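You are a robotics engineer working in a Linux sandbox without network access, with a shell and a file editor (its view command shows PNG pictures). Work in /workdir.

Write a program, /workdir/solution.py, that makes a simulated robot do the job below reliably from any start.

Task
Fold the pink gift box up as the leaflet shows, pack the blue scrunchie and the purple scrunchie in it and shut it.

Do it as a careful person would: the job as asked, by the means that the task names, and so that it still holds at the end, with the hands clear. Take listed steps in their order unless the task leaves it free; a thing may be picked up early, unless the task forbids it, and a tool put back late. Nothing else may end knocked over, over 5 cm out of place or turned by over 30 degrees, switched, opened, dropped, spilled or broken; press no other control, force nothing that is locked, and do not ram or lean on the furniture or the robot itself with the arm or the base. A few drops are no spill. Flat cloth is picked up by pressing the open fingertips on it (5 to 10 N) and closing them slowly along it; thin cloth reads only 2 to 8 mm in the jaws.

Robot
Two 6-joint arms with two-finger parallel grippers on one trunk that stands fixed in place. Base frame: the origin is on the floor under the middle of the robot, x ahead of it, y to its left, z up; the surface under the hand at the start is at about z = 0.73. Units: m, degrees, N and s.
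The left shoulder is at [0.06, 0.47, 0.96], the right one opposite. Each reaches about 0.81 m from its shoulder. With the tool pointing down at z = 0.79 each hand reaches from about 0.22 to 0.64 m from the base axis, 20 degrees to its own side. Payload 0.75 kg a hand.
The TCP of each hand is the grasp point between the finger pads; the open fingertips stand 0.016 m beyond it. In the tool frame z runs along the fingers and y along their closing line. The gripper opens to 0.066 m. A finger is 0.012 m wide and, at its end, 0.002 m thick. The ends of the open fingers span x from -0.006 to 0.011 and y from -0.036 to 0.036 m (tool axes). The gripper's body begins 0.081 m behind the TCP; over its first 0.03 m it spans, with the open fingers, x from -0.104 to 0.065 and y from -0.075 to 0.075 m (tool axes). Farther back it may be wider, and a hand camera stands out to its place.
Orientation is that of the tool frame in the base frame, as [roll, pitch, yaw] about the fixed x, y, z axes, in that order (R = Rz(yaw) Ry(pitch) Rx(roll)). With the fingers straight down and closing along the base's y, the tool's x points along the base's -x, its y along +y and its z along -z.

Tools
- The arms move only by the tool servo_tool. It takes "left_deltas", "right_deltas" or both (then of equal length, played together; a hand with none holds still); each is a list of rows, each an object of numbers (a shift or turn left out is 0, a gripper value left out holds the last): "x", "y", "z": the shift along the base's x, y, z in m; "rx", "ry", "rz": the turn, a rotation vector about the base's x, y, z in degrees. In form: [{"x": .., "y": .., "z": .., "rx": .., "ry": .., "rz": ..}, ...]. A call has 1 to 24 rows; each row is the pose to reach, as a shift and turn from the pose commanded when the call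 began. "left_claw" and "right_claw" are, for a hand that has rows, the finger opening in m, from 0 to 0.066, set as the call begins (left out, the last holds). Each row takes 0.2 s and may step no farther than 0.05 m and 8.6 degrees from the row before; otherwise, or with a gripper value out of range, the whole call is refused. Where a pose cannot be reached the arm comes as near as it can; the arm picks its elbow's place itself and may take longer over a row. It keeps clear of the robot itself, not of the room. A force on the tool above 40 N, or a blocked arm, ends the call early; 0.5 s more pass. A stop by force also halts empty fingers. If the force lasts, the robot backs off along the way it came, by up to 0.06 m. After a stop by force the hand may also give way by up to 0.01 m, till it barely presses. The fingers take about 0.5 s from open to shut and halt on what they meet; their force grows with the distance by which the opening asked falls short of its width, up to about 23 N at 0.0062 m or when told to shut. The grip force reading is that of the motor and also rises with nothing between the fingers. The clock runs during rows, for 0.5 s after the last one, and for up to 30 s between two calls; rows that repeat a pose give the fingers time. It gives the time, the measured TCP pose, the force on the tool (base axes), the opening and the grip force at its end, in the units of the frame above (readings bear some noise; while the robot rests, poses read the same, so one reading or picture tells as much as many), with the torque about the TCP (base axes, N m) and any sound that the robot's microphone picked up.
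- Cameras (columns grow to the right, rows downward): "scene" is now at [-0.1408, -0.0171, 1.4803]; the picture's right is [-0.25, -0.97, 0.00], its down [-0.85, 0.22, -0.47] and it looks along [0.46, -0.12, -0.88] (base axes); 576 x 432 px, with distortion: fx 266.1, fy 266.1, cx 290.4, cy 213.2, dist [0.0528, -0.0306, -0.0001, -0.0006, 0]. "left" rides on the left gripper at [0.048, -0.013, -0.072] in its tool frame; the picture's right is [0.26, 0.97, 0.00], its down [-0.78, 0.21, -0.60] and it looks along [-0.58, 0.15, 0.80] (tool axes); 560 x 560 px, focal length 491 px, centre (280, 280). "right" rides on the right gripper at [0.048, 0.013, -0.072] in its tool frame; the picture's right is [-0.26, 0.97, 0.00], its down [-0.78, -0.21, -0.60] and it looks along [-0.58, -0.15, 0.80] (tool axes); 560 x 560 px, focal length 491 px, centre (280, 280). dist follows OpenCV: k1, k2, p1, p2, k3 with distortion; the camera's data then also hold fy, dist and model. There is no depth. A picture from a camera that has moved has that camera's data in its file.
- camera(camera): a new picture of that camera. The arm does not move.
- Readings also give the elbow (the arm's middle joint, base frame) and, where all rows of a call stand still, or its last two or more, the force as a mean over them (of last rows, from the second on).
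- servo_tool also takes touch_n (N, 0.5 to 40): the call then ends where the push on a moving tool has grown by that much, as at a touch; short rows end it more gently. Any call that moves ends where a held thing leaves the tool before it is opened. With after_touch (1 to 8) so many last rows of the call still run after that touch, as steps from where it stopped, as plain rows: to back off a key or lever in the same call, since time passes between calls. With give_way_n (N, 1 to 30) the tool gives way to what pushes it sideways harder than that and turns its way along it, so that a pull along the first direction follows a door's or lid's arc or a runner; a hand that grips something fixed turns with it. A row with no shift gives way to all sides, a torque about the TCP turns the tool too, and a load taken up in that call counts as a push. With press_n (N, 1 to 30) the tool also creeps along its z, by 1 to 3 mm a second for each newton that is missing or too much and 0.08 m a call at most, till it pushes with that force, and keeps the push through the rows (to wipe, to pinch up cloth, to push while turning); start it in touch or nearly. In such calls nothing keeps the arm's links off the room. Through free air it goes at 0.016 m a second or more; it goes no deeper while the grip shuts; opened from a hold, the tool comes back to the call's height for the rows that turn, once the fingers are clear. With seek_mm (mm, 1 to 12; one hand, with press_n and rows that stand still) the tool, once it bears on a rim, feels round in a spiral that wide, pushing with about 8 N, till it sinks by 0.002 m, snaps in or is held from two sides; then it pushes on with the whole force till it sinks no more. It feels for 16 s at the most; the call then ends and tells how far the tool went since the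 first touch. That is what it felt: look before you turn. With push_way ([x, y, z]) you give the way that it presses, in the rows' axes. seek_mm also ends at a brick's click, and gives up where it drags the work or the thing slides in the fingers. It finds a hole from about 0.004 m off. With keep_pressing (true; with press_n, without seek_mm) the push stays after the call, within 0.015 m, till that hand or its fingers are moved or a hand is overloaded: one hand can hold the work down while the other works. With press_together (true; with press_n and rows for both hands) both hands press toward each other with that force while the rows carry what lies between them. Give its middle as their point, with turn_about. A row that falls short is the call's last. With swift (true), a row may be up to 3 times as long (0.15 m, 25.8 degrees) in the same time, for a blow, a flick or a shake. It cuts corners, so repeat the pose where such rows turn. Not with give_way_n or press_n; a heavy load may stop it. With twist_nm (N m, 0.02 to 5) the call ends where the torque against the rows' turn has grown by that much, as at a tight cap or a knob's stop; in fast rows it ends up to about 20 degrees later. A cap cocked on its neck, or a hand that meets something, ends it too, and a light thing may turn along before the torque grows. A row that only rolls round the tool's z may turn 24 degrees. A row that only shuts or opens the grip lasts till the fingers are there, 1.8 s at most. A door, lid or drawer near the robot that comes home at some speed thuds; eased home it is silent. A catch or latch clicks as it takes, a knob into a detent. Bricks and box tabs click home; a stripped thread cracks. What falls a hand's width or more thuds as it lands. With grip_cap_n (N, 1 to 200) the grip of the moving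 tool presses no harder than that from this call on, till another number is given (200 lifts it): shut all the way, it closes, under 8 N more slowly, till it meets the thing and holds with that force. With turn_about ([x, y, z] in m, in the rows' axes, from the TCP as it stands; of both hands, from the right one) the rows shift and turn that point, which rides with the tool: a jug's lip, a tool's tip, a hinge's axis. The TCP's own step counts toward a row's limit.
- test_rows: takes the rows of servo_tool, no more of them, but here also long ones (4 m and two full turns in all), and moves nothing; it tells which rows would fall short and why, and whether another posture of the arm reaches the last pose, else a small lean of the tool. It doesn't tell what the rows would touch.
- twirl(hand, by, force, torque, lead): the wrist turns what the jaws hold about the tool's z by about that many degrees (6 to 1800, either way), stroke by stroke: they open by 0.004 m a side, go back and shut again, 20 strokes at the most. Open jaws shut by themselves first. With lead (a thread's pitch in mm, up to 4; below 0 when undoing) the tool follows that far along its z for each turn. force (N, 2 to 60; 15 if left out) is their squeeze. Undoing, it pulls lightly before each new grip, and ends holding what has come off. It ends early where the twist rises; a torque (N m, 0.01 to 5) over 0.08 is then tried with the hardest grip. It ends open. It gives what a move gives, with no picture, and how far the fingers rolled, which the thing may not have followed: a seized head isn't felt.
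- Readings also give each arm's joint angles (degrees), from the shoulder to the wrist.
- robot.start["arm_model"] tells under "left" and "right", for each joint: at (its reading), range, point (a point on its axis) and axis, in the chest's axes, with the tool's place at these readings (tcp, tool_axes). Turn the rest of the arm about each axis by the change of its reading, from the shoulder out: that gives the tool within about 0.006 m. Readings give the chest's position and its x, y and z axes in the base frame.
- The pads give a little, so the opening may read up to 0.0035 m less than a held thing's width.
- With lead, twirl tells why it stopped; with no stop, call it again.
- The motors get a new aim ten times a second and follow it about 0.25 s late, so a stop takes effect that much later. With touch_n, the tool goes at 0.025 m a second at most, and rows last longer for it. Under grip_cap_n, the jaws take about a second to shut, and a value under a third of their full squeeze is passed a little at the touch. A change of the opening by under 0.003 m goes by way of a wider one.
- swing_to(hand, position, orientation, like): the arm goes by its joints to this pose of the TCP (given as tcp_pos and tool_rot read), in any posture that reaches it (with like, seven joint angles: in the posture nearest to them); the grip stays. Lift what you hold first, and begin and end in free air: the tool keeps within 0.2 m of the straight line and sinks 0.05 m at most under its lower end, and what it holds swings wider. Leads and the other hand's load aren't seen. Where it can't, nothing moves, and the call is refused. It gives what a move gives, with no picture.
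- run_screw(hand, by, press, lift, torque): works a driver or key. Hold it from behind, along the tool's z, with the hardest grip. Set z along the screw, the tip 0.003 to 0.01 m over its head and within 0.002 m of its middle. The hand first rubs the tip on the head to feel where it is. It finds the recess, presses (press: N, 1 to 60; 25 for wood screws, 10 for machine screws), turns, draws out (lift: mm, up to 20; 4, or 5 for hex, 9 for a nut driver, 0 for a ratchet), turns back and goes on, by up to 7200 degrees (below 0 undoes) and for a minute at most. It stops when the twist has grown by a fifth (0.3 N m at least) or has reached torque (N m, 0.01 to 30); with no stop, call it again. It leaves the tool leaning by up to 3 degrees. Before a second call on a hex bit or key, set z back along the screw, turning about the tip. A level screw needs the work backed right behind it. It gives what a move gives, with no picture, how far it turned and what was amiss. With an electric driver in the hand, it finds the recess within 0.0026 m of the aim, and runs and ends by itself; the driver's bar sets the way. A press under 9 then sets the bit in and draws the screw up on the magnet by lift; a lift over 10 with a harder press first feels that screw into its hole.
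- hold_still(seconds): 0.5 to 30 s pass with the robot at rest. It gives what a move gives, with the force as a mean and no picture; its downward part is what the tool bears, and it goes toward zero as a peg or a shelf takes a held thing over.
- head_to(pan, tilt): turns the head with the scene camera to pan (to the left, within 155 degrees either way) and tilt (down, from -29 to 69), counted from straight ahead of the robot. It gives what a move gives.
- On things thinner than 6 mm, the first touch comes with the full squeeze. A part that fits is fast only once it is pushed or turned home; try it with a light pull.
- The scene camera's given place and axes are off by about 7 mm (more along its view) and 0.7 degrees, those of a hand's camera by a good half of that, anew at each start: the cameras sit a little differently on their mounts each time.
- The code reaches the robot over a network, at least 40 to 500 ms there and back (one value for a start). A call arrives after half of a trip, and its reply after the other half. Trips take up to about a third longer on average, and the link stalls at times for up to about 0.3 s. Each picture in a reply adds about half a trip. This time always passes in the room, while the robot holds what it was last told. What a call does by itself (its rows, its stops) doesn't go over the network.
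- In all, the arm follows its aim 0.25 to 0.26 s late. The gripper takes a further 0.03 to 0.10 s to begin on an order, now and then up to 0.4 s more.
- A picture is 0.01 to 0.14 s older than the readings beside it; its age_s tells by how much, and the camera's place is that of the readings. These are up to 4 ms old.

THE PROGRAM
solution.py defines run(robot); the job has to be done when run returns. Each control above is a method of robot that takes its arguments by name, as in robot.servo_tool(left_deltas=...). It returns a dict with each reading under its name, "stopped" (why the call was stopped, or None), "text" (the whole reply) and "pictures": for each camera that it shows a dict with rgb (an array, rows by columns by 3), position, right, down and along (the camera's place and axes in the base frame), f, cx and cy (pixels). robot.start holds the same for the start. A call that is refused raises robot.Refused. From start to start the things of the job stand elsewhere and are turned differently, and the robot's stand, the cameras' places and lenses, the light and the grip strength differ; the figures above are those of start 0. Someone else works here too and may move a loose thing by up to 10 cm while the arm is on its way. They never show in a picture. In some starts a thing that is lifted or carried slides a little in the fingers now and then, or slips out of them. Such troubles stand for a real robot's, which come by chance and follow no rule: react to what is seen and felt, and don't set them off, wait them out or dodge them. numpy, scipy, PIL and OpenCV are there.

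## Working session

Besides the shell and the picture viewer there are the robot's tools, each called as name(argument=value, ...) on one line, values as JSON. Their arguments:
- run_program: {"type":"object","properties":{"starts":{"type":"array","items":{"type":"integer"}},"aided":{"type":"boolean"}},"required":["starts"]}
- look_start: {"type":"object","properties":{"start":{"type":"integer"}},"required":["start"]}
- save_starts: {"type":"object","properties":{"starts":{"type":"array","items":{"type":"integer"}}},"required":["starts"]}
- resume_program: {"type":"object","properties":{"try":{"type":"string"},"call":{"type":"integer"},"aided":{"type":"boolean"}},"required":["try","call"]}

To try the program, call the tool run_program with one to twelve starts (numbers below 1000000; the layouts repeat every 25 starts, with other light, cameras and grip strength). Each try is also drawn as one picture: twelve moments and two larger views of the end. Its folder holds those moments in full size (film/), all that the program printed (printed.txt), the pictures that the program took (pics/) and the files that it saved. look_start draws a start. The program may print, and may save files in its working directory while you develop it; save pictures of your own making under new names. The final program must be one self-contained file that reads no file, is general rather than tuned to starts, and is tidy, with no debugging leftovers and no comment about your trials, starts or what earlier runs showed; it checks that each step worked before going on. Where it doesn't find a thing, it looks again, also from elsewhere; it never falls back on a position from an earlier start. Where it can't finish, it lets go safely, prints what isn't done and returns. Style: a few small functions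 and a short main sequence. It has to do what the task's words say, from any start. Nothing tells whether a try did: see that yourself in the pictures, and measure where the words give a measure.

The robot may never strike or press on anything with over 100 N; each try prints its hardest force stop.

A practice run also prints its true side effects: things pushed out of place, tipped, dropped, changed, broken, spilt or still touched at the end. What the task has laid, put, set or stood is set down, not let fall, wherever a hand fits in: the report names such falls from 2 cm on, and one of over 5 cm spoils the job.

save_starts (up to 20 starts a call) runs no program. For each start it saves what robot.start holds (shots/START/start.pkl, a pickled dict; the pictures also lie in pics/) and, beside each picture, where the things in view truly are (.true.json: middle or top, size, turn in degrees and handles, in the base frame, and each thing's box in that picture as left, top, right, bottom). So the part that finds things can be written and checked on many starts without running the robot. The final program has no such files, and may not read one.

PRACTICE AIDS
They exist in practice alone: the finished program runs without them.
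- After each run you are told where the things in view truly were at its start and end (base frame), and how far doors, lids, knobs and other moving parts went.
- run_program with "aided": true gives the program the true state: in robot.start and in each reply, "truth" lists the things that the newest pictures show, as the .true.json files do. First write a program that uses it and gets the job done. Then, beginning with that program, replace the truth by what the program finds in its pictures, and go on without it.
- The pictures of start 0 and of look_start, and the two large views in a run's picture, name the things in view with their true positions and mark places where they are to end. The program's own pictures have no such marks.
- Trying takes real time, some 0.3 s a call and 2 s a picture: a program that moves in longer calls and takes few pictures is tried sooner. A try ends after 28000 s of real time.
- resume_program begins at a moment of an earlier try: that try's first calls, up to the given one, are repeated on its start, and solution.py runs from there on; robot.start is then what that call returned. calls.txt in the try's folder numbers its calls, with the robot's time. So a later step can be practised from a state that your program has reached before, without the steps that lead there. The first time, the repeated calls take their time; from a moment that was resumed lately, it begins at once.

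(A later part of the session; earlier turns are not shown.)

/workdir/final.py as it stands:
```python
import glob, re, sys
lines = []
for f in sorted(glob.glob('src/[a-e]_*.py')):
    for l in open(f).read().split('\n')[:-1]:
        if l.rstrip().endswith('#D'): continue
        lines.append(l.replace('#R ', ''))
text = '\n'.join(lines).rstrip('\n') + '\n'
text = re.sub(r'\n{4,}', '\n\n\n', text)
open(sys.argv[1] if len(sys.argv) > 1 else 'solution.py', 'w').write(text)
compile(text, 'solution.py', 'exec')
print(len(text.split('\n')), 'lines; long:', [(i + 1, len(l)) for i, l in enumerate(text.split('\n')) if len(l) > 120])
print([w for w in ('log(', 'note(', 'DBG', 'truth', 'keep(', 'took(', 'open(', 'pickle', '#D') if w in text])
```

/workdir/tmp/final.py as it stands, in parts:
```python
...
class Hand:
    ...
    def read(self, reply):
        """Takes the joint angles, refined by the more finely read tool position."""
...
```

```bash
cd /workdir && ls runs/070_start40014; cat runs/070_start40014/log.txt | cut -c1-260 | tail -70
```

```text
calls.txt
film
film.png
log.txt
mark10.pkl
pics
printed.txt
solution.py
texts.txt
== 10 the lid call 538
540 look l [57 3 0] jump [0 1 -0] sd1.6 [371 -49 -1] err[2 -1 0] back:33/34 flap=66 nw=94 fw=94 back=34 nbe=94 fbe=93 ns=89 fs=92 top=77
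542 look r [88 0 2] jump [-0 -3 -2] sd1.3 [371 -49 -1] err[2 -1 -0] front=90 inner=102 ffe=90
546 pin r[4 -2 0] w0.0 F16  wall[-2 1 0]
549  upright l[0 2 -0] w44.3 F2 r[3 -0 1] w0.0 F14 lid=6 back=85 wall[-2 1 0]
550  bent l[0 -0 3] w44.6 F6 r[3 -0 1] w0.0 F14 lid=26 back=91 wall[-2 1 0]
551  over l[1 -1 2] w45.0 F8 r[3 -0 1] w0.0 F13 lid=46 wall[-2 1 0]
553  off l[1 -3 1] w44.6 F7 r[1 -0 -0] w0.0 F-5 lid=49 wall[-2 1 0]
554  58 l[1 -2 4] w45.0 F5 r[0 -1 -0] w0.0 F-6 lid=52 wall[-2 1 0]
556  flap l[1 -2 3] w45.0 F5 r[2 -1 1] w0.0 F4 flap=82 lid=54 wall[-2 1 0]
557  tuck l[0 -1 4] w44.6 F-5 r[2 0 2] w0.0 F3 flap=88 lid=54 wall[-2 1 0]
558  tuck l[0 -2 4] w44.6 F5 r[2 -0 0] w0.0 F4 flap=93 lid=57 wall[-2 2 0]
559  tuck l[0 -1 5] w45.0 F8 r[2 -1 -1] w0.0 F3 flap=99 lid=60 wall[-2 2 0]
560  tuck l[1 -2 6] w45.0 F8 r[1 -1 -1] w0.0 F4 flap=98 lid=67 wall[-2 2 0]
561  tuck l[2 -2 9] w45.4 F12 r[2 -2 1] w0.0 F4 lid=69 wall[-1 1 0]
562  tuck l[2 -3 13] w45.4 F15 r[3 -3 -0] w0.0 F6  wall[0 0 0]
565  press l[4 -5 12] w45.7 F11 r[5 9 17] w0.0 F17  wall[1 -2 0]
567  58 l[1 1 1] w44.6 F-6 r[-0 -0 -0] w0.0 F4 flap=73 lid=62 back=85 wall[2 -2 0]
569  flap l[1 2 1] w44.6 F-4 r[1 0 1] w0.0 F4 flap=76 wall[1 -2 0]
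570  tuck l[1 1 3] w44.6 F-4 r[1 0 1] w0.0 F4 flap=82 lid=64 nbe=91 wall[2 -2 0]
571  tuck l[1 0 4] w44.6 F6 r[1 -1 1] w0.0 F4 flap=87 lid=66 wall[1 0 0]
572  tuck l[1 -0 5] w44.6 F7 r[2 -1 -1] w0.0 F3 flap=98 lid=68 wall[1 0 0]
573  tuck l[1 -1 6] w45.4 F10 r[2 -1 -2] w0.0 F4 flap=109 lid=71 wall[1 0 0]
574  tuck l[2 -2 7] w46.4 F11 r[2 -2 -2] w0.0 F2 lid=76 back=88 wall[2 0 0]
575  tuck l[2 -2 9] w46.4 F12 r[2 -2 -3] w0.0 F4 lid=77 wall[2 0 0]
578  press l[2 -3 6] w45.0 F6 r[1 -2 -1] w0.0 F4 flap=93 lid=85 wall[2 -2 0]
579  press l[1 -2 3] w45.0 F5 r[1 -2 -0] w0.0 F4 flap=90 lid=89 fbe=90 wall[1 -1 0]
580  press l[1 -2 1] w44.6 F4 r[1 -2 -1] w0.0 F5 flap=87 lid=93 wall[1 -1 0]
581  pressed l[1 -2 1] w44.6 F4 r[-1 -6 -7] w0.0 F6  wall[1 -2 0]
588 look r [127 0 0] jump [-1 2 1] sd2.1 [372 -51 -1] err[0 0 1] top:84/77 back:89/88 lid:91/94 
592 END  wall[-1 -0 0]
```

```bash
cd /workdir && python3 final.py && python3 tmp/unused.py solution.py; wc solution.py; grep -n "for push in" solution.py; grep -n "RESUME\|#D\|open(\|pickle\|truth" solution.py; python3 -c "import ast;ast.parse(open('solution.py').read())"; cp solution.py tmp/final_071.py; cp -r src tmp/src_071
```

```text
1652 lines; long: []
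['log(']
unused defs ['__init__', 'run']
unused names ['_']
unused attrs []
undefined []
in slopes {'self'}
in rows {'self'}
 1651  8861 69929 solution.py
1415:            for push in (5, 7, 9):
```

run_program(starts=[603,614,2000,2001,2007,2009,2012,2016,2018,2020,2022,2023], aided=false)

```text
start 603: the program ran to its end; ended at 1097 s after 586 calls; force stops 0; side effects: none; picture: runs/071_start603/film.png
truly, at the start (base frame, m): pink gift box middle [0.387, -0.13, 0.731], turned 11.0 degrees; blue scrunchie middle [0.395, 0.205, 0.739], turned 66.0 degrees; pink gift box inside top [0.387, -0.128, 0.733], turned 11.0 degrees; purple scrunchie middle [0.396, -0.389, 0.739], turned -81.0 degrees; pink gift box inner wall middle [0.414, -0.272, 0.731], turned to -0.0 degrees (shut 90.0, open 0.0); pink gift box wall top middle [0.409, -0.245, 0.731], turned to -0.0 degrees (shut 90.0, open 0.0); pink gift box front wall middle [0.404, -0.217, 0.731], turned to -0.0 degrees (shut 90.0, open 0.0); pink gift box left lid wing middle [0.255, 0.023, 0.731], turned to 0.0 degrees (shut 90.0, open 0.0); pink gift box lid middle [0.354, 0.039, 0.731], turned to -0.0 degrees (shut 90.0, open 0.0); pink gift box left front ear middle [0.295, -0.24, 0.731], turned to -0.0 degrees (shut 90.0, open 0.0); pink gift box left back ear middle [0.261, -0.065, 0.731], turned to 0.0 degrees (shut 90.0, open 0.0); pink gift box back wall middle [0.37, -0.043, 0.731], turned to -0.0 degrees (shut 90.0, open 0.0); pink gift box lid flap middle [0.339, 0.116, 0.731], turned to 0.0 degrees (shut 90.0, open 0.0); pink gift box right front ear middle [0.513, -0.197, 0.731], turned to -0.0 degrees (shut 90.0, open 0.0); pink gift box right lid wing middle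 [0.452, 0.061, 0.731], turned to 0.0 degrees (shut 90.0, open 0.0); pink gift box left side middle [0.278, -0.151, 0.731], turned to -0.0 degrees (shut 90.0, open 0.0)
truly, at the end (base frame, m): blue shorts middle [0.351, 0.521, 0.748], its own corners (two of the hem, then the upper outer ends) [[0.363, 0.638, 0.76], [0.351, 0.49, 0.731], [0.34, 0.564, 0.732], [0.403, 0.592, 0.766]], the middle of its top edge [0.397, 0.614, 0.732], 30% lying open; pink gift box wall top middle [0.385, -0.115, 0.781], turned to 79.4 degrees (shut 90.0, open 0.0); pink gift box front wall middle [0.384, -0.118, 0.756], turned to 89.5 degrees (shut 90.0, open 0.0); pink gift box inner wall middle [0.385, -0.111, 0.758], turned to 99.7 degrees (shut 90.0, open 0.0); pink gift box lid flap middle [0.385, -0.106, 0.756], turned to 85.2 degrees (shut 90.0, open 0.0); folded blue shorts middle [0.599, 0.523, 0.753], turned -89.0 degrees; folded blue shorts middle [0.588, 0.512, 0.737], turned -91.0 degrees; pink gift box left side middle [0.299, -0.052, 0.756], turned to 90.0 degrees (shut 90.0, open 0.0); pink gift box lid middle [0.386, -0.047, 0.778], turned to 94.6 degrees (shut 90.0, open 0.0); pink gift box right side middle [0.471, -0.055, 0.756], turned to 91.4 degrees (shut 90.0, open 0.0); pink gift box right lid wing middle [0.466, -0.05, 0.76], turned to 94.3 degrees (shut 90.0, open 0.0); pink gift box back wall middle [0.387, 0.012, 0.756], turned to 87.7 degrees (shut 90.0, open 0.0)
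truly, parts that move: pink gift box inner wall turns from 90 (shut) to 0 (open) degrees: -0 at the start, -0 to 154.9 on the way, 99.7 at the end; pink gift box wall top turns from 90 (shut) to 0 (open) degrees: -0 at the start, -0.1 to 81.6 on the way, 79.4 at the end; pink gift box front wall turns from 90 (shut) to 0 (open) degrees: -0 at the start, -0.2 to 90.7 on the way, 89.5 at the end; pink gift box left lid wing turns from 90 (shut) to 0 (open) degrees: 0 at the start, 0 to 172 on the way, 94.2 at the end; pink gift box lid turns from 90 (shut) to 0 (open) degrees: -0 at the start, -0.1 to 95.1 on the way, 94.6 at the end; pink gift box left front ear turns from 90 (shut) to 0 (open) degrees: -0 at the start, -73.4 to 172 on the way, 89.6 at the end; pink gift box left back ear turns from 90 (shut) to 0 (open) degrees: 0 at the start, -75.8 to 172 on the way, 91 at the end; pink gift box back wall turns from 90 (shut) to 0 (open) degrees: -0 at the start, -1.1 to 90.7 on the way, 87.7 at the end

start 614: the program ran to its end; ended at 1160 s after 620 calls; force stops 0; side effects: none; picture: runs/071_start614/film.png
truly, at the start (base frame, m): pink gift box middle [0.367, -0.076, 0.731], turned 165.0 degrees; blue scrunchie middle [0.441, 0.239, 0.739], turned 97.0 degrees; pink gift box inside top [0.366, -0.078, 0.733], turned 165.0 degrees; purple scrunchie middle [0.391, -0.401, 0.739], turned 6.0 degrees; pink gift box wall top middle [0.398, 0.036, 0.731], turned to -0.0 degrees (shut 90.0, open 0.0); pink gift box front wall middle [0.39, 0.01, 0.731], turned to -0.0 degrees (shut 90.0, open 0.0); pink gift box inner wall middle [0.405, 0.063, 0.731], turned to -0.0 degrees (shut 90.0, open 0.0); pink gift box right front ear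 middle [0.284, 0.04, 0.731], turned to -0.0 degrees (shut 90.0, open 0.0); pink gift box right side middle [0.26, -0.047, 0.731], turned to -0.0 degrees (shut 90.0, open 0.0); pink gift box left lid wing middle [0.417, -0.271, 0.731], turned to 0.0 degrees (shut 90.0, open 0.0); pink gift box left front ear middle [0.498, -0.019, 0.731], turned to -0.0 degrees (shut 90.0, open 0.0); pink gift box lid flap middle [0.3, -0.318, 0.731], turned to 0.0 degrees (shut 90.0, open 0.0); pink gift box lid middle [0.321, -0.242, 0.731], turned to -0.0 degrees (shut 90.0, open 0.0); pink gift box left back ear middle [0.45, -0.19, 0.731], turned to 0.0 degrees (shut 90.0, open 0.0); pink gift box left side middle [0.474, -0.105, 0.731], turned to -0.0 degrees (shut 90.0, open 0.0); pink gift box back wall middle [0.343, -0.162, 0.731], turned to -0.0 degrees (shut 90.0, open 0.0)
truly, at the end (base frame, m): pink gift box middle [0.375, 0.041, 0.731], turned -179.0 degrees; blue scrunchie middle [0.404, 0.04, 0.742], turned 111.0 degrees; pink gift box inside top [0.375, 0.039, 0.733], turned -179.0 degrees; purple scrunchie middle [0.391, -0.401, 0.739], turned 6.0 degrees; blue shorts middle [0.301, 0.521, 0.748], its own corners (two of the hem, then the upper outer ends) [[0.313, 0.638, 0.76], [0.301, 0.49, 0.731], [0.29, 0.564, 0.732], [0.353, 0.592, 0.766]], the middle of its top edge [0.347, 0.614, 0.732], 30% lying open; pink gift box lid flap middle [0.377, -0.154, 0.848], turned to 68.1 degrees (shut 90.0, open 0.0); pink gift box right lid wing middle [0.296, -0.104, 0.811], turned to 94.8 degrees (shut 90.0, open 0.0); pink gift box lid middle [0.376, -0.111, 0.794], turned to 0.6 degrees (shut 90.0, open 0.0); folded blue shorts middle [0.549, 0.523, 0.753], turned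 -89.0 degrees; pink gift box wall top middle [0.374, 0.102, 0.781], turned to 80.3 degrees (shut 90.0, open 0.0); folded blue shorts middle [0.538, 0.512, 0.737], turned -91.0 degrees; pink gift box front wall middle [0.374, 0.105, 0.756], turned to 89.5 degrees (shut 90.0, open 0.0); pink gift box inner wall middle [0.374, 0.098, 0.758], turned to 98.8 degrees (shut 90.0, open 0.0); pink gift box left lid wing middle [0.457, -0.102, 0.811], turned to 94.2 degrees (shut 90.0, open 0.0); pink gift box right side middle [0.288, 0.04, 0.756], turned to 89.5 degrees (shut 90.0, open 0.0); pink gift box back wall middle [0.376, -0.044, 0.746], turned to 35.2 degrees (shut 90.0, open 0.0)
truly, parts that move: pink gift box wall top turns from 90 (shut) to 0 (open) degrees: -0 at the start, -0.3 to 81.8 on the way, 80.3 at the end; pink gift box front wall turns from 90 (shut) to 0 (open) degrees: -0 at the start, -0.2 to 90.7 on the way, 89.5 at the end; pink gift box inner wall turns from 90 (shut) to 0 (open) degrees: -0 at the start, -0 to 152.5 on the way, 98.8 at the end; pink gift box right front ear turns from 90 (shut) to 0 (open) degrees: -0 at the start, -75.9 to 172 on the way, 89.6 at the end; pink gift box right side turns from 90 (shut) to 0 (open) degrees: -0 at the start, -0 to 160.7 on the way, 89.5 at the end; pink gift box left lid wing turns from 90 (shut) to 0 (open) degrees: 0 at the start, 0 to 172 on the way, 94.2 at the end; pink gift box left front ear turns from 90 (shut) to 0 (open) degrees: -0 at the start, -77.8 to 172 on the way, 89.6 at the end; pink gift box lid flap turns from 90 (shut) to 0 (open) degrees: 0 at the start, 0 to 147.2 on the way, 68.1 at the end
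Stopped (Unfinished: packing the scrunchies). Not done: the scrunchies, the lid.

start 2000: the program ran to its end; ended at 982 s after 544 calls; force stops 0; side effects: none; picture: runs/071_start2000/film.png
truly, at the start (base frame, m): pink gift box middle [0.405, -0.042, 0.731], turned 16.0 degrees; blue scrunchie middle [0.563, 0.213, 0.739], turned -127.0 degrees; pink gift box inside top [0.404, -0.041, 0.733], turned 16.0 degrees; purple scrunchie middle [0.506, -0.358, 0.739], turned -65.0 degrees; pink gift box inner wall middle [0.445, -0.181, 0.731], turned to -0.0 degrees (shut 90.0, open 0.0); blue shorts middle [0.401, 0.521, 0.748], its own corners (two of the hem, then the upper outer ends) [[0.413, 0.638, 0.76], [0.401, 0.49, 0.731], [0.39, 0.564, 0.732], [0.453, 0.592, 0.766]], the middle of its top edge [0.447, 0.614, 0.732], 30% lying open; pink gift box wall top middle [0.437, -0.154, 0.731], turned to -0.0 degrees (shut 90.0, open 0.0); pink gift box front wall middle [0.429, -0.128, 0.731], turned to -0.0 degrees (shut 90.0, open 0.0); pink gift box left front ear middle [0.323, -0.159, 0.731], turned to -0.0 degrees (shut 90.0, open 0.0); pink gift box right front ear middle [0.536, -0.098, 0.731], turned to -0.0 degrees (shut 90.0, open 0.0); pink gift box left side middle [0.298, -0.073, 0.731], turned to -0.0 degrees (shut 90.0, open 0.0); pink gift box right side middle [0.512, -0.012, 0.731], turned to -0.0 degrees (shut 90.0, open 0.0); folded blue shorts middle [0.649, 0.523, 0.753], turned -89.0 degrees; folded blue shorts middle [0.638, 0.512, 0.737], turned -91.0 degrees; leaflet middle [0.777, -0.047, 0.863], turned -99.0 degrees
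truly, at the end (base frame, m): blue shorts middle [0.401, 0.521, 0.748], its own corners (two of the hem, then the upper outer ends) [[0.413, 0.638, 0.76], [0.401, 0.49, 0.731], [0.39, 0.564, 0.732], [0.453, 0.592, 0.766]], the middle of its top edge [0.447, 0.614, 0.732], 30% lying open; pink gift box wall top middle [0.366, -0.107, 0.781], turned to 79.9 degrees (shut 90.0, open 0.0); pink gift box inner wall middle [0.366, -0.103, 0.758], turned to 99.1 degrees (shut 90.0, open 0.0); pink gift box lid flap middle [0.366, -0.098, 0.764], turned to 88.6 degrees (shut 90.0, open 0.0); pink gift box left lid wing middle [0.288, -0.04, 0.764], turned to 94.8 degrees (shut 90.0, open 0.0); pink gift box left side middle [0.281, -0.043, 0.756], turned to 89.8 degrees (shut 90.0, open 0.0); pink gift box lid middle [0.368, -0.038, 0.782], turned to 90.8 degrees (shut 90.0, open 0.0); folded blue shorts middle [0.649, 0.523, 0.753], turned -89.0 degrees; folded blue shorts middle [0.638, 0.512, 0.737], turned -91.0 degrees; pink gift box back wall middle [0.37, 0.02, 0.756], turned to 87.4 degrees (shut 90.0, open 0.0); pink gift box right lid wing middle [0.449, -0.044, 0.764], turned to 94.1 degrees (shut 90.0, open 0.0)
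truly, parts that move: pink gift box inner wall turns from 90 (shut) to 0 (open) degrees: -0 at the start, -0 to 153.4 on the way, 99.1 at the end; pink gift box wall top turns from 90 (shut) to 0 (open) degrees: -0 at the start, -0.2 to 81.4 on the way, 79.9 at the end; pink gift box front wall turns from 90 (shut) to 0 (open) degrees: -0 at the start, -0.2 to 90.6 on the way, 89.5 at the end; pink gift box left front ear turns from 90 (shut) to 0 (open) degrees: -0 at the start, -75.6 to 172 on the way, 89.6 at the end; pink gift box right front ear turns from 90 (shut) to 0 (open) degrees: -0 at the start, -77.7 to 172 on the way, 89.6 at the end; pink gift box left side turns from 90 (shut) to 0 (open) degrees: -0 at the start, -0 to 161.2 on the way, 89.8 at the end; pink gift box right side turns from 90 (shut) to 0 (open) degrees: -0 at the start, -0 to 160.9 on the way, 91.4 at the end; pink gift box lid flap turns from 90 (shut) to 0 (open) degrees: 0 at the start, 0 to 149.1 on the way, 88.6 at the end

start 2001: the program ran to its end; ended at 1123 s after 608 calls; force stops 0; side effects: none; picture: runs/071_start2001/film.png
truly, at the start (base frame, m): pink gift box middle [0.421, 0.004, 0.731], turned 46.0 degrees; blue scrunchie middle [0.608, 0.21, 0.739], turned -83.0 degrees; pink gift box inside top [0.42, 0.005, 0.733], turned 46.0 degrees; purple scrunchie middle [0.291, -0.216, 0.739], turned 47.0 degrees; pink gift box left front ear middle [0.408, -0.138, 0.731], turned to -0.0 degrees (shut 90.0, open 0.0); blue shorts middle [0.351, 0.571, 0.748], its own corners (two of the hem, then the upper outer ends) [[0.363, 0.688, 0.76], [0.351, 0.54, 0.731], [0.34, 0.614, 0.732], [0.403, 0.642, 0.766]], the middle of its top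 edge [0.397, 0.664, 0.732], 30% lying open; pink gift box inner wall middle [0.524, -0.097, 0.731], turned to -0.0 degrees (shut 90.0, open 0.0); pink gift box wall top middle [0.505, -0.078, 0.731], turned to -0.0 degrees (shut 90.0, open 0.0); pink gift box front wall middle [0.485, -0.058, 0.731], turned to -0.0 degrees (shut 90.0, open 0.0); pink gift box left side middle [0.344, -0.076, 0.731], turned to -0.0 degrees (shut 90.0, open 0.0); leaflet middle [0.723, -0.118, 0.863], turned -96.0 degrees; pink gift box left back ear middle [0.281, -0.014, 0.731], turned to 0.0 degrees (shut 90.0, open 0.0); pink gift box right front ear middle [0.563, 0.02, 0.731], turned to -0.0 degrees (shut 90.0, open 0.0); pink gift box back wall middle [0.358, 0.066, 0.731], turned to -0.0 degrees (shut 90.0, open 0.0); folded blue shorts middle [0.599, 0.573, 0.753], turned -89.0 degrees; pink gift box right side middle [0.499, 0.083, 0.731], turned to -0.0 degrees (shut 90.0, open 0.0)
truly, at the end (base frame, m): blue shorts middle [0.351, 0.571, 0.748], its own corners (two of the hem, then the upper outer ends) [[0.363, 0.688, 0.76], [0.351, 0.54, 0.731], [0.34, 0.614, 0.732], [0.403, 0.642, 0.766]], the middle of its top edge [0.397, 0.664, 0.732], 30% lying open; pink gift box wall top middle [0.369, -0.106, 0.781], turned to 80.7 degrees (shut 90.0, open 0.0); pink gift box inner wall middle [0.369, -0.102, 0.757], turned to 98.4 degrees (shut 90.0, open 0.0); pink gift box lid flap middle [0.369, -0.097, 0.76], turned to 87.2 degrees (shut 90.0, open 0.0); pink gift box left side middle [0.282, -0.045, 0.756], turned to 89.9 degrees (shut 90.0, open 0.0); pink gift box lid middle [0.369, -0.038, 0.78], turned to 92.5 degrees (shut 90.0, open 0.0); folded blue shorts middle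 [0.599, 0.573, 0.753], turned -89.0 degrees; folded blue shorts middle [0.588, 0.562, 0.737], turned -91.0 degrees; pink gift box right lid wing middle [0.449, -0.04, 0.762], turned to 94.5 degrees (shut 90.0, open 0.0)
truly, parts that move: pink gift box left front ear turns from 90 (shut) to 0 (open) degrees: -0 at the start, -74.5 to 172 on the way, 89.6 at the end; pink gift box inner wall turns from 90 (shut) to 0 (open) degrees: -0 at the start, -0 to 150.5 on the way, 98.4 at the end; pink gift box wall top turns from 90 (shut) to 0 (open) degrees: -0 at the start, -0.1 to 82.4 on the way, 80.7 at the end; pink gift box front wall turns from 90 (shut) to 0 (open) degrees: -0 at the start, -0.2 to 90.6 on the way, 89.5 at the end; pink gift box left side turns from 90 (shut) to 0 (open) degrees: -0 at the start, -0 to 160.5 on the way, 89.9 at the end; pink gift box left back ear turns from 90 (shut) to 0 (open) degrees: 0 at the start, -76.4 to 172 on the way, 90.7 at the end; pink gift box right front ear turns from 90 (shut) to 0 (open) degrees: -0 at the start, -78 to 172 on the way, 89.6 at the end; pink gift box back wall turns from 90 (shut) to 0 (open) degrees: -0 at the start, -1 to 90.7 on the way, 87.5 at the end

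start 2007: the program ran to its end; ended at 1034 s after 584 calls; force stops 0; side effects: none; picture: runs/071_start2007/film.png
truly, at the start (base frame, m): pink gift box middle [0.402, -0.063, 0.731], turned 33.0 degrees; blue scrunchie middle [0.48, 0.177, 0.739], turned -125.0 degrees; pink gift box inside top [0.401, -0.061, 0.733], turned 33.0 degrees; purple scrunchie middle [0.343, -0.372, 0.739], turned 104.0 degrees; pink gift box left front ear middle [0.359, -0.199, 0.731], turned to -0.0 degrees (shut 90.0, open 0.0); pink gift box left side middle [0.309, -0.124, 0.731], turned to -0.0 degrees (shut 90.0, open 0.0); pink gift box back wall middle [0.353, 0.011, 0.731], turned to -0.0 degrees (shut 90.0, open 0.0); pink gift box front wall middle [0.451, -0.137, 0.731], turned to -0.0 degrees (shut 90.0, open 0.0); pink gift box lid middle [0.308, 0.081, 0.731], turned to -0.0 degrees (shut 90.0, open 0.0); pink gift box wall top middle [0.466, -0.16, 0.731], turned to -0.0 degrees (shut 90.0, open 0.0); pink gift box inner wall middle [0.481, -0.183, 0.731], turned to -0.0 degrees (shut 90.0, open 0.0); pink gift box right lid wing middle [0.39, 0.139, 0.731], turned to 0.0 degrees (shut 90.0, open 0.0); pink gift box right back ear middle [0.446, 0.072, 0.731], turned to 0.0 degrees (shut 90.0, open 0.0); pink gift box lid flap middle [0.264, 0.147, 0.731], turned to 0.0 degrees (shut 90.0, open 0.0); pink gift box left lid wing middle [0.222, 0.029, 0.731], turned to 0.0 degrees (shut 90.0, open 0.0); pink gift box left back ear middle [0.261, -0.05, 0.731], turned to 0.0 degrees (shut 90.0, open 0.0)
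truly, at the end (base frame, m): blue shorts middle [0.351, 0.471, 0.748], its own corners (two of the hem, then the upper outer ends) [[0.363, 0.588, 0.76], [0.351, 0.44, 0.731], [0.34, 0.514, 0.732], [0.403, 0.542, 0.766]], the middle of its top edge [0.397, 0.564, 0.732], 30% lying open; pink gift box wall top middle [0.367, -0.112, 0.781], turned to 79.3 degrees (shut 90.0, open 0.0); pink gift box inner wall middle [0.367, -0.109, 0.758], turned to 99.7 degrees (shut 90.0, open 0.0); pink gift box lid flap middle [0.367, -0.104, 0.759], turned to 86.7 degrees (shut 90.0, open 0.0); folded blue shorts middle [0.599, 0.473, 0.753], turned -89.0 degrees; folded blue shorts middle [0.588, 0.462, 0.737], turned -91.0 degrees; pink gift box left side middle [0.282, -0.049, 0.756], turned to 89.8 degrees (shut 90.0, open 0.0); pink gift box left lid wing middle [0.288, -0.045, 0.762], turned to 94.0 degrees (shut 90.0, open 0.0); pink gift box lid middle [0.368, -0.044, 0.78], turned to 93.0 degrees (shut 90.0, open 0.0); pink gift box right lid wing middle [0.449, -0.049, 0.762], turned to 93.6 degrees (shut 90.0, open 0.0); pink gift box right side middle [0.454, -0.054, 0.756], turned to 91.4 degrees (shut 90.0, open 0.0); pink gift box back wall middle [0.37, 0.014, 0.756], turned to 87.5 degrees (shut 90.0, open 0.0)
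truly, parts that move: pink gift box left front ear turns from 90 (shut) to 0 (open) degrees: -0 at the start, -75.1 to 172 on the way, 89.6 at the end; pink gift box left side turns from 90 (shut) to 0 (open) degrees: -0 at the start, -0 to 160.4 on the way, 89.8 at the end; pink gift box back wall turns from 90 (shut) to 0 (open) degrees: -0 at the start, -1.2 to 90.7 on the way, 87.5 at the end; pink gift box front wall turns from 90 (shut) to 0 (open) degrees: -0 at the start, -0.2 to 90.6 on the way, 89.5 at the end; pink gift box lid turns from 90 (shut) to 0 (open) degrees: -0 at the start, -0.2 to 93.3 on the way, 93 at the end; pink gift box wall top turns from 90 (shut) to 0 (open) degrees: -0 at the start, -0.1 to 82.3 on the way, 79.3 at the end; pink gift box inner wall turns from 90 (shut) to 0 (open) degrees: -0 at the start, -0 to 154.8 on the way, 99.7 at the end; pink gift box right lid wing turns from 90 (shut) to 0 (open) degrees: 0 at the start, 0 to 172 on the way, 93.6 at the end

start 2009: the program ran to its end; ended at 985 s after 557 calls; force stops 0; side effects: none; picture: runs/071_start2009/film.png
truly, at the start (base frame, m): pink gift box middle [0.432, -0.013, 0.731], turned 23.0 degrees; blue scrunchie middle [0.486, 0.321, 0.739], turned -123.0 degrees; pink gift box inside top [0.432, -0.011, 0.733], turned 23.0 degrees; purple scrunchie middle [0.563, -0.31, 0.739], turned 28.0 degrees; pink gift box inner wall middle [0.488, -0.146, 0.731], turned to -0.0 degrees (shut 90.0, open 0.0); pink gift box left front ear middle [0.365, -0.139, 0.731], turned to -0.0 degrees (shut 90.0, open 0.0); pink gift box wall top middle [0.478, -0.121, 0.731], turned to -0.0 degrees (shut 90.0, open 0.0); pink gift box front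 wall middle [0.467, -0.095, 0.731], turned to -0.0 degrees (shut 90.0, open 0.0); pink gift box lid middle [0.365, 0.146, 0.731], turned to -0.0 degrees (shut 90.0, open 0.0); pink gift box left lid wing middle [0.272, 0.109, 0.731], turned to 0.0 degrees (shut 90.0, open 0.0); pink gift box back wall middle [0.398, 0.069, 0.731], turned to -0.0 degrees (shut 90.0, open 0.0); pink gift box lid flap middle [0.334, 0.218, 0.731], turned to 0.0 degrees (shut 90.0, open 0.0); pink gift box left back ear middle [0.296, 0.025, 0.731], turned to 0.0 degrees (shut 90.0, open 0.0); pink gift box right lid wing middle [0.456, 0.187, 0.731], turned to 0.0 degrees (shut 90.0, open 0.0); pink gift box left side middle [0.33, -0.056, 0.731], turned to -0.0 degrees (shut 90.0, open 0.0); pink gift box right back ear middle [0.5, 0.111, 0.731], turned to 0.0 degrees (shut 90.0, open 0.0)
truly, at the end (base frame, m): blue shorts middle [0.401, 0.571, 0.748], its own corners (two of the hem, then the upper outer ends) [[0.413, 0.688, 0.76], [0.401, 0.54, 0.731], [0.39, 0.614, 0.732], [0.453, 0.642, 0.766]], the middle of its top edge [0.447, 0.664, 0.732], 30% lying open; pink gift box wall top middle [0.373, -0.116, 0.781], turned to 80.5 degrees (shut 90.0, open 0.0); pink gift box front wall middle [0.373, -0.119, 0.756], turned to 89.5 degrees (shut 90.0, open 0.0); pink gift box inner wall middle [0.373, -0.112, 0.757], turned to 98.6 degrees (shut 90.0, open 0.0); pink gift box lid flap middle [0.373, -0.107, 0.762], turned to 87.8 degrees (shut 90.0, open 0.0); pink gift box left side middle [0.287, -0.053, 0.756], turned to 89.9 degrees (shut 90.0, open 0.0); pink gift box left lid wing middle [0.292, -0.049, 0.763], turned to 92.6 degrees (shut 90.0, open 0.0); pink gift box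 lid middle [0.374, -0.048, 0.781], turned to 91.7 degrees (shut 90.0, open 0.0); pink gift box right lid wing middle [0.454, -0.052, 0.763], turned to 94.1 degrees (shut 90.0, open 0.0); folded blue shorts middle [0.649, 0.573, 0.753], turned -89.0 degrees; folded blue shorts middle [0.638, 0.562, 0.737], turned -91.0 degrees
truly, parts that move: pink gift box inner wall turns from 90 (shut) to 0 (open) degrees: -0 at the start, -0 to 154.8 on the way, 98.6 at the end; pink gift box left front ear turns from 90 (shut) to 0 (open) degrees: -0 at the start, -74.5 to 172 on the way, 89.6 at the end; pink gift box wall top turns from 90 (shut) to 0 (open) degrees: -0 at the start, -0.3 to 83.7 on the way, 80.5 at the end; pink gift box front wall turns from 90 (shut) to 0 (open) degrees: -0 at the start, -0.3 to 90.7 on the way, 89.5 at the end; pink gift box lid turns from 90 (shut) to 0 (open) degrees: -0 at the start, -0.2 to 92.6 on the way, 91.7 at the end; pink gift box left lid wing turns from 90 (shut) to 0 (open) degrees: 0 at the start, 0 to 172 on the way, 92.6 at the end; pink gift box back wall turns from 90 (shut) to 0 (open) degrees: -0 at the start, -0.6 to 90.6 on the way, 87.4 at the end; pink gift box lid flap turns from 90 (shut) to 0 (open) degrees: 0 at the start, 0 to 143.6 on the way, 87.8 at the end

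start 2012: the program ran to its end; ended at 1126 s after 621 calls; force stops 0; side effects: none; picture: runs/071_start2012/film.png
truly, at the start (base frame, m): pink gift box middle [0.372, 0.119, 0.731], turned 168.0 degrees; blue scrunchie middle [0.441, 0.359, 0.739], turned -101.0 degrees; pink gift box inside top [0.372, 0.117, 0.733], turned 168.0 degrees; purple scrunchie middle [0.368, -0.211, 0.739], turned 59.0 degrees; pink gift box lid middle [0.337, -0.05, 0.731], turned to -0.0 degrees (shut 90.0, open 0.0); pink gift box back wall middle [0.354, 0.032, 0.731], turned to -0.0 degrees (shut 90.0, open 0.0); pink gift box lid flap middle [0.322, -0.127, 0.731], turned to 0.0 degrees (shut 90.0, open 0.0); pink gift box left lid wing middle [0.435, -0.073, 0.731], turned to 0.0 degrees (shut 90.0, open 0.0); pink gift box right lid wing middle [0.239, -0.033, 0.731], turned to 0.0 degrees (shut 90.0, open 0.0); pink gift box left back ear middle [0.463, 0.01, 0.731], turned to 0.0 degrees (shut 90.0, open 0.0); pink gift box right back ear middle [0.246, 0.055, 0.731], turned to 0.0 degrees (shut 90.0, open 0.0); pink gift box wall top middle [0.396, 0.233, 0.731], turned to -0.0 degrees (shut 90.0, open 0.0); pink gift box right front ear middle [0.282, 0.229, 0.731], turned to -0.0 degrees (shut 90.0, open 0.0); pink gift box inner wall middle [0.401, 0.26, 0.731], turned to -0.0 degrees (shut 90.0, open 0.0); pink gift box front wall middle [0.39, 0.206, 0.731], turned to -0.0 degrees (shut 90.0, open 0.0); pink gift box left side middle [0.481, 0.096, 0.731], turned to -0.0 degrees (shut 90.0, open 0.0)
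truly, at the end (base frame, m): pink gift box middle [0.381, 0.042, 0.731], turned -179.0 degrees; blue shorts middle [0.301, 0.621, 0.748], its own corners (two of the hem, then the upper outer ends) [[0.313, 0.738, 0.76], [0.301, 0.59, 0.731], [0.29, 0.664, 0.732], [0.353, 0.692, 0.766]], the middle of its top edge [0.347, 0.714, 0.732], 30% lying open; pink gift box wall top middle [0.38, 0.103, 0.781], turned to 79.8 degrees (shut 90.0, open 0.0); pink gift box front wall middle [0.38, 0.107, 0.756], turned to 89.5 degrees (shut 90.0, open 0.0); pink gift box inner wall middle [0.38, 0.1, 0.758], turned to 99.3 degrees (shut 90.0, open 0.0); pink gift box lid flap middle [0.38, 0.095, 0.762], turned to 87.9 degrees (shut 90.0, open 0.0); folded blue shorts middle [0.549, 0.623, 0.753], turned -89.0 degrees; folded blue shorts middle [0.538, 0.612, 0.737], turned -91.0 degrees; pink gift box right side middle [0.294, 0.041, 0.756], turned to 89.9 degrees (shut 90.0, open 0.0); pink gift box right lid wing middle [0.3, 0.037, 0.763], turned to 94.6 degrees (shut 90.0, open 0.0); pink gift box lid middle [0.381, 0.035, 0.781], turned to 91.7 degrees (shut 90.0, open 0.0); pink gift box back wall middle [0.382, -0.023, 0.756], turned to 87.5 degrees (shut 90.0, open 0.0); pink gift box left lid wing middle [0.462, 0.04, 0.763], turned to 94.2 degrees (shut 90.0, open 0.0); pink gift box left side middle [0.467, 0.044, 0.756], turned to 91.4 degrees (shut 90.0, open 0.0)
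truly, parts that move: pink gift box lid turns from 90 (shut) to 0 (open) degrees: -0 at the start, -0.2 to 92.6 on the way, 91.7 at the end; pink gift box back wall turns from 90 (shut) to 0 (open) degrees: -0 at the start, -1.1 to 90.7 on the way, 87.5 at the end; pink gift box lid flap turns from 90 (shut) to 0 (open) degrees: 0 at the start, 0 to 146.3 on the way, 87.9 at the end; pink gift box left lid wing turns from 90 (shut) to 0 (open) degrees: 0 at the start, 0 to 172 on the way, 94.2 at the end; pink gift box right lid wing turns from 90 (shut) to 0 (open) degrees: 0 at the start, 0 to 172 on the way, 94.6 at the end; pink gift box left back ear turns from 90 (shut) to 0 (open) degrees: 0 at the start, -77.9 to 172 on the way, 91.5 at the end; pink gift box right back ear turns from 90 (shut) to 0 (open) degrees: 0 at the start, -76.6 to 172 on the way, 90.9 at the end; pink gift box wall top turns from 90 (shut) to 0 (open) degrees: -0 at the start, -0.2 to 84.6 on the way, 79.8 at the end

start 2016: the program ran to its end; ended at 1179 s after 591 calls; force stops 0; side effects: none; picture: runs/071_start2016/film.png
truly, at the start (base frame, m): pink gift box middle [0.317, -0.016, 0.731], turned 3.0 degrees; blue scrunchie middle [0.571, 0.28, 0.739], turned 56.0 degrees; pink gift box inside top [0.317, -0.014, 0.733], turned 3.0 degrees; purple scrunchie middle [0.31, -0.243, 0.739], turned 134.0 degrees; pink gift box inner wall middle [0.324, -0.16, 0.731], turned to -0.0 degrees (shut 90.0, open 0.0); pink gift box right front ear middle [0.432, -0.1, 0.731], turned to -0.0 degrees (shut 90.0, open 0.0); pink gift box wall top middle [0.322, -0.132, 0.731], turned to -0.0 degrees (shut 90.0, open 0.0); pink gift box right lid wing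 middle [0.408, 0.164, 0.731], turned to 0.0 degrees (shut 90.0, open 0.0); pink gift box front wall middle [0.321, -0.104, 0.731], turned to -0.0 degrees (shut 90.0, open 0.0); pink gift box lid middle [0.308, 0.156, 0.731], turned to -0.0 degrees (shut 90.0, open 0.0); pink gift box lid flap middle [0.304, 0.235, 0.731], turned to 0.0 degrees (shut 90.0, open 0.0); pink gift box right back ear middle [0.423, 0.078, 0.731], turned to 0.0 degrees (shut 90.0, open 0.0); pink gift box back wall middle [0.312, 0.073, 0.731], turned to -0.0 degrees (shut 90.0, open 0.0); pink gift box right side middle [0.428, -0.01, 0.731], turned to -0.0 degrees (shut 90.0, open 0.0); leaflet middle [0.639, -0.044, 0.863], turned -82.0 degrees; pink gift box left front ear middle [0.21, -0.111, 0.731], turned to -0.0 degrees (shut 90.0, open 0.0)
truly, at the end (base frame, m): blue shorts middle [0.301, 0.571, 0.748], its own corners (two of the hem, then the upper outer ends) [[0.313, 0.688, 0.76], [0.301, 0.54, 0.731], [0.29, 0.614, 0.732], [0.353, 0.642, 0.766]], the middle of its top edge [0.347, 0.664, 0.732], 30% lying open; pink gift box wall top middle [0.365, -0.114, 0.781], turned to 77.2 degrees (shut 90.0, open 0.0); pink gift box inner wall middle [0.365, -0.11, 0.758], turned to 101.7 degrees (shut 90.0, open 0.0); pink gift box lid flap middle [0.365, -0.106, 0.76], turned to 87.3 degrees (shut 90.0, open 0.0); folded blue shorts middle [0.549, 0.573, 0.753], turned -89.0 degrees; folded blue shorts middle [0.538, 0.562, 0.737], turned -91.0 degrees; pink gift box left side middle [0.281, -0.048, 0.756], turned to 89.8 degrees (shut 90.0, open 0.0); pink gift box left lid wing middle [0.288, -0.044, 0.763], turned to 94.9 degrees (shut 90.0, open 0.0); pink gift box lid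 middle [0.368, -0.046, 0.781], turned to 92.4 degrees (shut 90.0, open 0.0); pink gift box right lid wing middle [0.448, -0.053, 0.762], turned to 95.2 degrees (shut 90.0, open 0.0); pink gift box right side middle [0.454, -0.058, 0.756], turned to 91.4 degrees (shut 90.0, open 0.0); pink gift box back wall middle [0.371, 0.012, 0.756], turned to 87.5 degrees (shut 90.0, open 0.0)
truly, parts that move: pink gift box inner wall turns from 90 (shut) to 0 (open) degrees: -0 at the start, -0 to 152.2 on the way, 101.7 at the end; pink gift box right front ear turns from 90 (shut) to 0 (open) degrees: -0 at the start, -76.2 to 172 on the way, 89.6 at the end; pink gift box wall top turns from 90 (shut) to 0 (open) degrees: -0 at the start, -0.3 to 83.7 on the way, 77.2 at the end; pink gift box right lid wing turns from 90 (shut) to 0 (open) degrees: 0 at the start, 0 to 172 on the way, 95.2 at the end; pink gift box front wall turns from 90 (shut) to 0 (open) degrees: -0 at the start, -0.2 to 90.7 on the way, 89.6 at the end; pink gift box lid turns from 90 (shut) to 0 (open) degrees: -0 at the start, -0.2 to 92.8 on the way, 92.4 at the end; pink gift box lid flap turns from 90 (shut) to 0 (open) degrees: 0 at the start, 0 to 145.5 on the way, 87.3 at the end; pink gift box right back ear turns from 90 (shut) to 0 (open) degrees: 0 at the start, -76.2 to 172 on the way, 91.6 at the end

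start 2018: the program ran to its end; ended at 994 s after 562 calls; force stops 0; side effects: none; picture: runs/071_start2018/film.png
truly, at the start (base frame, m): pink gift box middle [0.434, -0.084, 0.731], turned 30.0 degrees; blue scrunchie middle [0.326, 0.331, 0.739], turned -96.0 degrees; pink gift box inside top [0.433, -0.083, 0.733], turned 30.0 degrees; purple scrunchie middle [0.563, -0.293, 0.739], turned -179.0 degrees; pink gift box right lid wing middle [0.433, 0.118, 0.731], turned to 0.0 degrees (shut 90.0, open 0.0); pink gift box lid flap middle [0.309, 0.134, 0.731], turned to -0.0 degrees (shut 90.0, open 0.0); pink gift box lid middle [0.348, 0.065, 0.731], turned to -0.0 degrees (shut 90.0, open 0.0); pink gift box right back ear middle [0.486, 0.047, 0.731], turned to 0.0 degrees (shut 90.0, open 0.0); pink gift box back wall middle [0.389, -0.007, 0.731], turned to -0.0 degrees (shut 90.0, open 0.0); pink gift box left lid wing middle [0.26, 0.018, 0.731], turned to 0.0 degrees (shut 90.0, open 0.0); pink gift box right side middle [0.53, -0.029, 0.731], turned to -0.0 degrees (shut 90.0, open 0.0); pink gift box left back ear middle [0.293, -0.063, 0.731], turned to 0.0 degrees (shut 90.0, open 0.0); pink gift box left side middle [0.337, -0.139, 0.731], turned to -0.0 degrees (shut 90.0, open 0.0); pink gift box right front ear middle [0.575, -0.107, 0.731], turned to -0.0 degrees (shut 90.0, open 0.0); pink gift box front wall middle [0.478, -0.161, 0.731], turned to -0.0 degrees (shut 90.0, open 0.0); pink gift box wall top middle [0.491, -0.186, 0.731], turned to -0.0 degrees (shut 90.0, open 0.0)
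truly, at the end (base frame, m): blue shorts middle [0.401, 0.571, 0.748], its own corners (two of the hem, then the upper outer ends) [[0.413, 0.688, 0.76], [0.401, 0.54, 0.731], [0.39, 0.614, 0.732], [0.453, 0.642, 0.766]], the middle of its top edge [0.447, 0.664, 0.732], 30% lying open; pink gift box wall top middle [0.377, -0.104, 0.781], turned to 79.2 degrees (shut 90.0, open 0.0); pink gift box front wall middle [0.377, -0.108, 0.756], turned to 89.5 degrees (shut 90.0, open 0.0); pink gift box inner wall middle [0.377, -0.101, 0.758], turned to 99.8 degrees (shut 90.0, open 0.0); pink gift box lid flap middle [0.377, -0.096, 0.761], turned to 87.6 degrees (shut 90.0, open 0.0); pink gift box left side middle [0.288, -0.046, 0.756], turned to 90.0 degrees (shut 90.0, open 0.0); pink gift box left lid wing middle [0.294, -0.042, 0.763], turned to 93.6 degrees (shut 90.0, open 0.0); pink gift box lid middle [0.375, -0.036, 0.781], turned to 92.0 degrees (shut 90.0, open 0.0); pink gift box back wall middle [0.373, 0.022, 0.756], turned to 87.5 degrees (shut 90.0, open 0.0); pink gift box right lid wing middle [0.456, -0.037, 0.763], turned to 93.7 degrees (shut 90.0, open 0.0); pink gift box right side middle [0.461, -0.041, 0.756], turned to 91.4 degrees (shut 90.0, open 0.0); folded blue shorts middle [0.649, 0.573, 0.753], turned -89.0 degrees; folded blue shorts middle [0.638, 0.562, 0.737], turned -91.0 degrees
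truly, parts that move: pink gift box right lid wing turns from 90 (shut) to 0 (open) degrees: 0 at the start, 0 to 172 on the way, 93.7 at the end; pink gift box lid flap turns from 90 (shut) to 0 (open) degrees: -0 at the start, -0 to 145.3 on the way, 87.6 at the end; pink gift box lid turns from 90 (shut) to 0 (open) degrees: -0 at the start, -0.2 to 92.6 on the way, 92 at the end; pink gift box right back ear turns from 90 (shut) to 0 (open) degrees: 0 at the start, -78.1 to 172 on the way, 91.2 at the end; pink gift box back wall turns from 90 (shut) to 0 (open) degrees: -0 at the start, -0.9 to 90.7 on the way, 87.5 at the end; pink gift box left lid wing turns from 90 (shut) to 0 (open) degrees: 0 at the start, 0 to 172 on the way, 93.6 at the end; pink gift box right side turns from 90 (shut) to 0 (open) degrees: -0 at the start, -0 to 161 on the way, 91.4 at the end; pink gift box left back ear turns from 90 (shut) to 0 (open) degrees: 0 at the start, -77.3 to 172 on the way, 90.7 at the end

start 2020: the program ran to its end; ended at 1062 s after 582 calls; force stops 0; side effects: none; picture: runs/071_start2020/film.png
truly, at the start (base frame, m): pink gift box middle [0.395, 0.099, 0.731], turned -176.0 degrees; blue scrunchie middle [0.39, 0.346, 0.739], turned -11.0 degrees; pink gift box inside top [0.395, 0.097, 0.733], turned -176.0 degrees; purple scrunchie middle [0.333, -0.274, 0.739], turned 178.0 degrees; pink gift box right lid wing middle [0.307, -0.082, 0.731], turned to 0.0 degrees (shut 90.0, open 0.0); pink gift box lid middle [0.407, -0.073, 0.731], turned to -0.0 degrees (shut 90.0, open 0.0); pink gift box right back ear middle [0.29, 0.004, 0.731], turned to 0.0 degrees (shut 90.0, open 0.0); pink gift box back wall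 middle [0.401, 0.011, 0.731], turned to -0.0 degrees (shut 90.0, open 0.0); pink gift box lid flap middle [0.412, -0.151, 0.731], turned to 0.0 degrees (shut 90.0, open 0.0); pink gift box right side middle [0.284, 0.092, 0.731], turned to -0.0 degrees (shut 90.0, open 0.0); pink gift box left lid wing middle [0.507, -0.069, 0.731], turned to 0.0 degrees (shut 90.0, open 0.0); pink gift box inner wall middle [0.386, 0.243, 0.731], turned to -0.0 degrees (shut 90.0, open 0.0); pink gift box left back ear middle [0.512, 0.019, 0.731], turned to 0.0 degrees (shut 90.0, open 0.0); pink gift box wall top middle [0.387, 0.216, 0.731], turned to -0.0 degrees (shut 90.0, open 0.0); pink gift box front wall middle [0.389, 0.188, 0.731], turned to -0.0 degrees (shut 90.0, open 0.0); pink gift box left side middle [0.506, 0.107, 0.731], turned to -0.0 degrees (shut 90.0, open 0.0)
truly, at the end (base frame, m): blue shorts middle [0.351, 0.621, 0.748], its own corners (two of the hem, then the upper outer ends) [[0.363, 0.738, 0.76], [0.351, 0.59, 0.731], [0.34, 0.664, 0.732], [0.403, 0.692, 0.766]], the middle of its top edge [0.397, 0.714, 0.732], 30% lying open; pink gift box wall top middle [0.369, 0.108, 0.781], turned to 79.9 degrees (shut 90.0, open 0.0); pink gift box front wall middle [0.369, 0.111, 0.756], turned to 89.5 degrees (shut 90.0, open 0.0); pink gift box inner wall middle [0.369, 0.104, 0.758], turned to 99.1 degrees (shut 90.0, open 0.0); pink gift box lid flap middle [0.369, 0.099, 0.759], turned to 86.5 degrees (shut 90.0, open 0.0); pink gift box right side middle [0.283, 0.046, 0.756], turned to 89.8 degrees (shut 90.0, open 0.0); pink gift box right lid wing middle [0.289, 0.041, 0.762], turned to 93.8 degrees (shut 90.0, open 0.0); pink gift box lid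 middle [0.369, 0.04, 0.78], turned to 93.2 degrees (shut 90.0, open 0.0); folded blue shorts middle [0.599, 0.623, 0.753], turned -89.0 degrees; folded blue shorts middle [0.588, 0.612, 0.737], turned -91.0 degrees; pink gift box left lid wing middle [0.45, 0.043, 0.762], turned to 94.2 degrees (shut 90.0, open 0.0); pink gift box left side middle [0.455, 0.047, 0.756], turned to 91.4 degrees (shut 90.0, open 0.0); pink gift box back wall middle [0.37, -0.019, 0.756], turned to 87.6 degrees (shut 90.0, open 0.0)
truly, parts that move: pink gift box right lid wing turns from 90 (shut) to 0 (open) degrees: 0 at the start, 0 to 172 on the way, 93.8 at the end; pink gift box lid turns from 90 (shut) to 0 (open) degrees: -0 at the start, -0.1 to 93.3 on the way, 93.2 at the end; pink gift box right back ear turns from 90 (shut) to 0 (open) degrees: 0 at the start, -78.1 to 172 on the way, 90.7 at the end; pink gift box back wall turns from 90 (shut) to 0 (open) degrees: -0 at the start, -1.1 to 90.7 on the way, 87.6 at the end; pink gift box lid flap turns from 90 (shut) to 0 (open) degrees: 0 at the start, 0 to 144.2 on the way, 86.5 at the end; pink gift box right side turns from 90 (shut) to 0 (open) degrees: -0 at the start, -0 to 161 on the way, 89.8 at the end; pink gift box left lid wing turns from 90 (shut) to 0 (open) degrees: 0 at the start, 0 to 172 on the way, 94.2 at the end; pink gift box inner wall turns from 90 (shut) to 0 (open) degrees: -0 at the start, -0 to 154.9 on the way, 99.1 at the end

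start 2022: the program ran to its end; ended at 1144 s after 590 calls; force stops 0; side effects: none; picture: runs/071_start2022/film.png
truly, at the start (base frame, m): pink gift box middle [0.405, 0.018, 0.731], turned -19.0 degrees; blue scrunchie middle [0.388, 0.351, 0.739], turned -100.0 degrees; pink gift box inside top [0.406, 0.02, 0.733], turned -19.0 degrees; purple scrunchie middle [0.43, -0.276, 0.739], turned -45.0 degrees; pink gift box inner wall middle [0.359, -0.118, 0.731], turned to -0.0 degrees (shut 90.0, open 0.0); pink gift box wall top middle [0.368, -0.092, 0.731], turned to -0.0 degrees (shut 90.0, open 0.0); pink gift box front wall middle [0.377, -0.066, 0.731], turned to -0.0 degrees (shut 90.0, open 0.0); pink gift box right front ear middle [0.482, -0.103, 0.731], turned to -0.0 degrees (shut 90.0, open 0.0); pink gift box left back ear middle [0.328, 0.137, 0.731], turned to 0.0 degrees (shut 90.0, open 0.0); pink gift box right side middle [0.51, -0.017, 0.731], turned to -0.0 degrees (shut 90.0, open 0.0); pink gift box left front ear middle [0.271, -0.032, 0.731], turned to -0.0 degrees (shut 90.0, open 0.0); pink gift box left side middle [0.3, 0.054, 0.731], turned to -0.0 degrees (shut 90.0, open 0.0); pink gift box left lid wing middle [0.366, 0.216, 0.731], turned to 0.0 degrees (shut 90.0, open 0.0); pink gift box back wall middle [0.433, 0.102, 0.731], turned to -0.0 degrees (shut 90.0, open 0.0); pink gift box lid middle [0.46, 0.181, 0.731], turned to -0.0 degrees (shut 90.0, open 0.0); pink gift box right back ear middle [0.538, 0.066, 0.731], turned to 0.0 degrees (shut 90.0, open 0.0)
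truly, at the end (base frame, m): blue shorts middle [0.401, 0.621, 0.748], its own corners (two of the hem, then the upper outer ends) [[0.413, 0.738, 0.76], [0.402, 0.59, 0.731], [0.39, 0.664, 0.732], [0.453, 0.692, 0.766]], the middle of its top edge [0.447, 0.714, 0.732], 30% lying open; pink gift box wall top middle [0.382, -0.098, 0.781], turned to 80.8 degrees (shut 90.0, open 0.0); pink gift box inner wall middle [0.382, -0.094, 0.757], turned to 98.2 degrees (shut 90.0, open 0.0); pink gift box lid flap middle [0.382, -0.09, 0.761], turned to 87.5 degrees (shut 90.0, open 0.0); pink gift box left side middle [0.295, -0.037, 0.756], turned to 90.0 degrees (shut 90.0, open 0.0); pink gift box lid middle [0.382, -0.03, 0.781], turned to 92.2 degrees (shut 90.0, open 0.0); pink gift box back wall middle [0.381, 0.028, 0.756], turned to 87.5 degrees (shut 90.0, open 0.0); pink gift box right lid wing middle [0.462, -0.033, 0.763], turned to 94.9 degrees (shut 90.0, open 0.0); pink gift box right side middle [0.467, -0.037, 0.756], turned to 91.4 degrees (shut 90.0, open 0.0)
truly, parts that move: pink gift box inner wall turns from 90 (shut) to 0 (open) degrees: -0 at the start, -0 to 153.4 on the way, 98.2 at the end; pink gift box wall top turns from 90 (shut) to 0 (open) degrees: -0 at the start, -0.1 to 83.5 on the way, 80.8 at the end; pink gift box front wall turns from 90 (shut) to 0 (open) degrees: -0 at the start, -0.2 to 90.6 on the way, 89.5 at the end; pink gift box right front ear turns from 90 (shut) to 0 (open) degrees: -0 at the start, -76.5 to 172 on the way, 89.6 at the end; pink gift box left back ear turns from 90 (shut) to 0 (open) degrees: 0 at the start, -78.9 to 172 on the way, 91.1 at the end; pink gift box right side turns from 90 (shut)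 to 0 (open) degrees: -0 at the start, -0 to 160.8 on the way, 91.4 at the end; pink gift box left front ear turns from 90 (shut) to 0 (open) degrees: -0 at the start, -76 to 172 on the way, 89.6 at the end; pink gift box left side turns from 90 (shut) to 0 (open) degrees: -0 at the start, -0 to 161.4 on the way, 90 at the end

start 2023: the program ran to its end; ended at 1136 s after 615 calls; force stops 0; side effects: none; picture: runs/071_start2023/film.png
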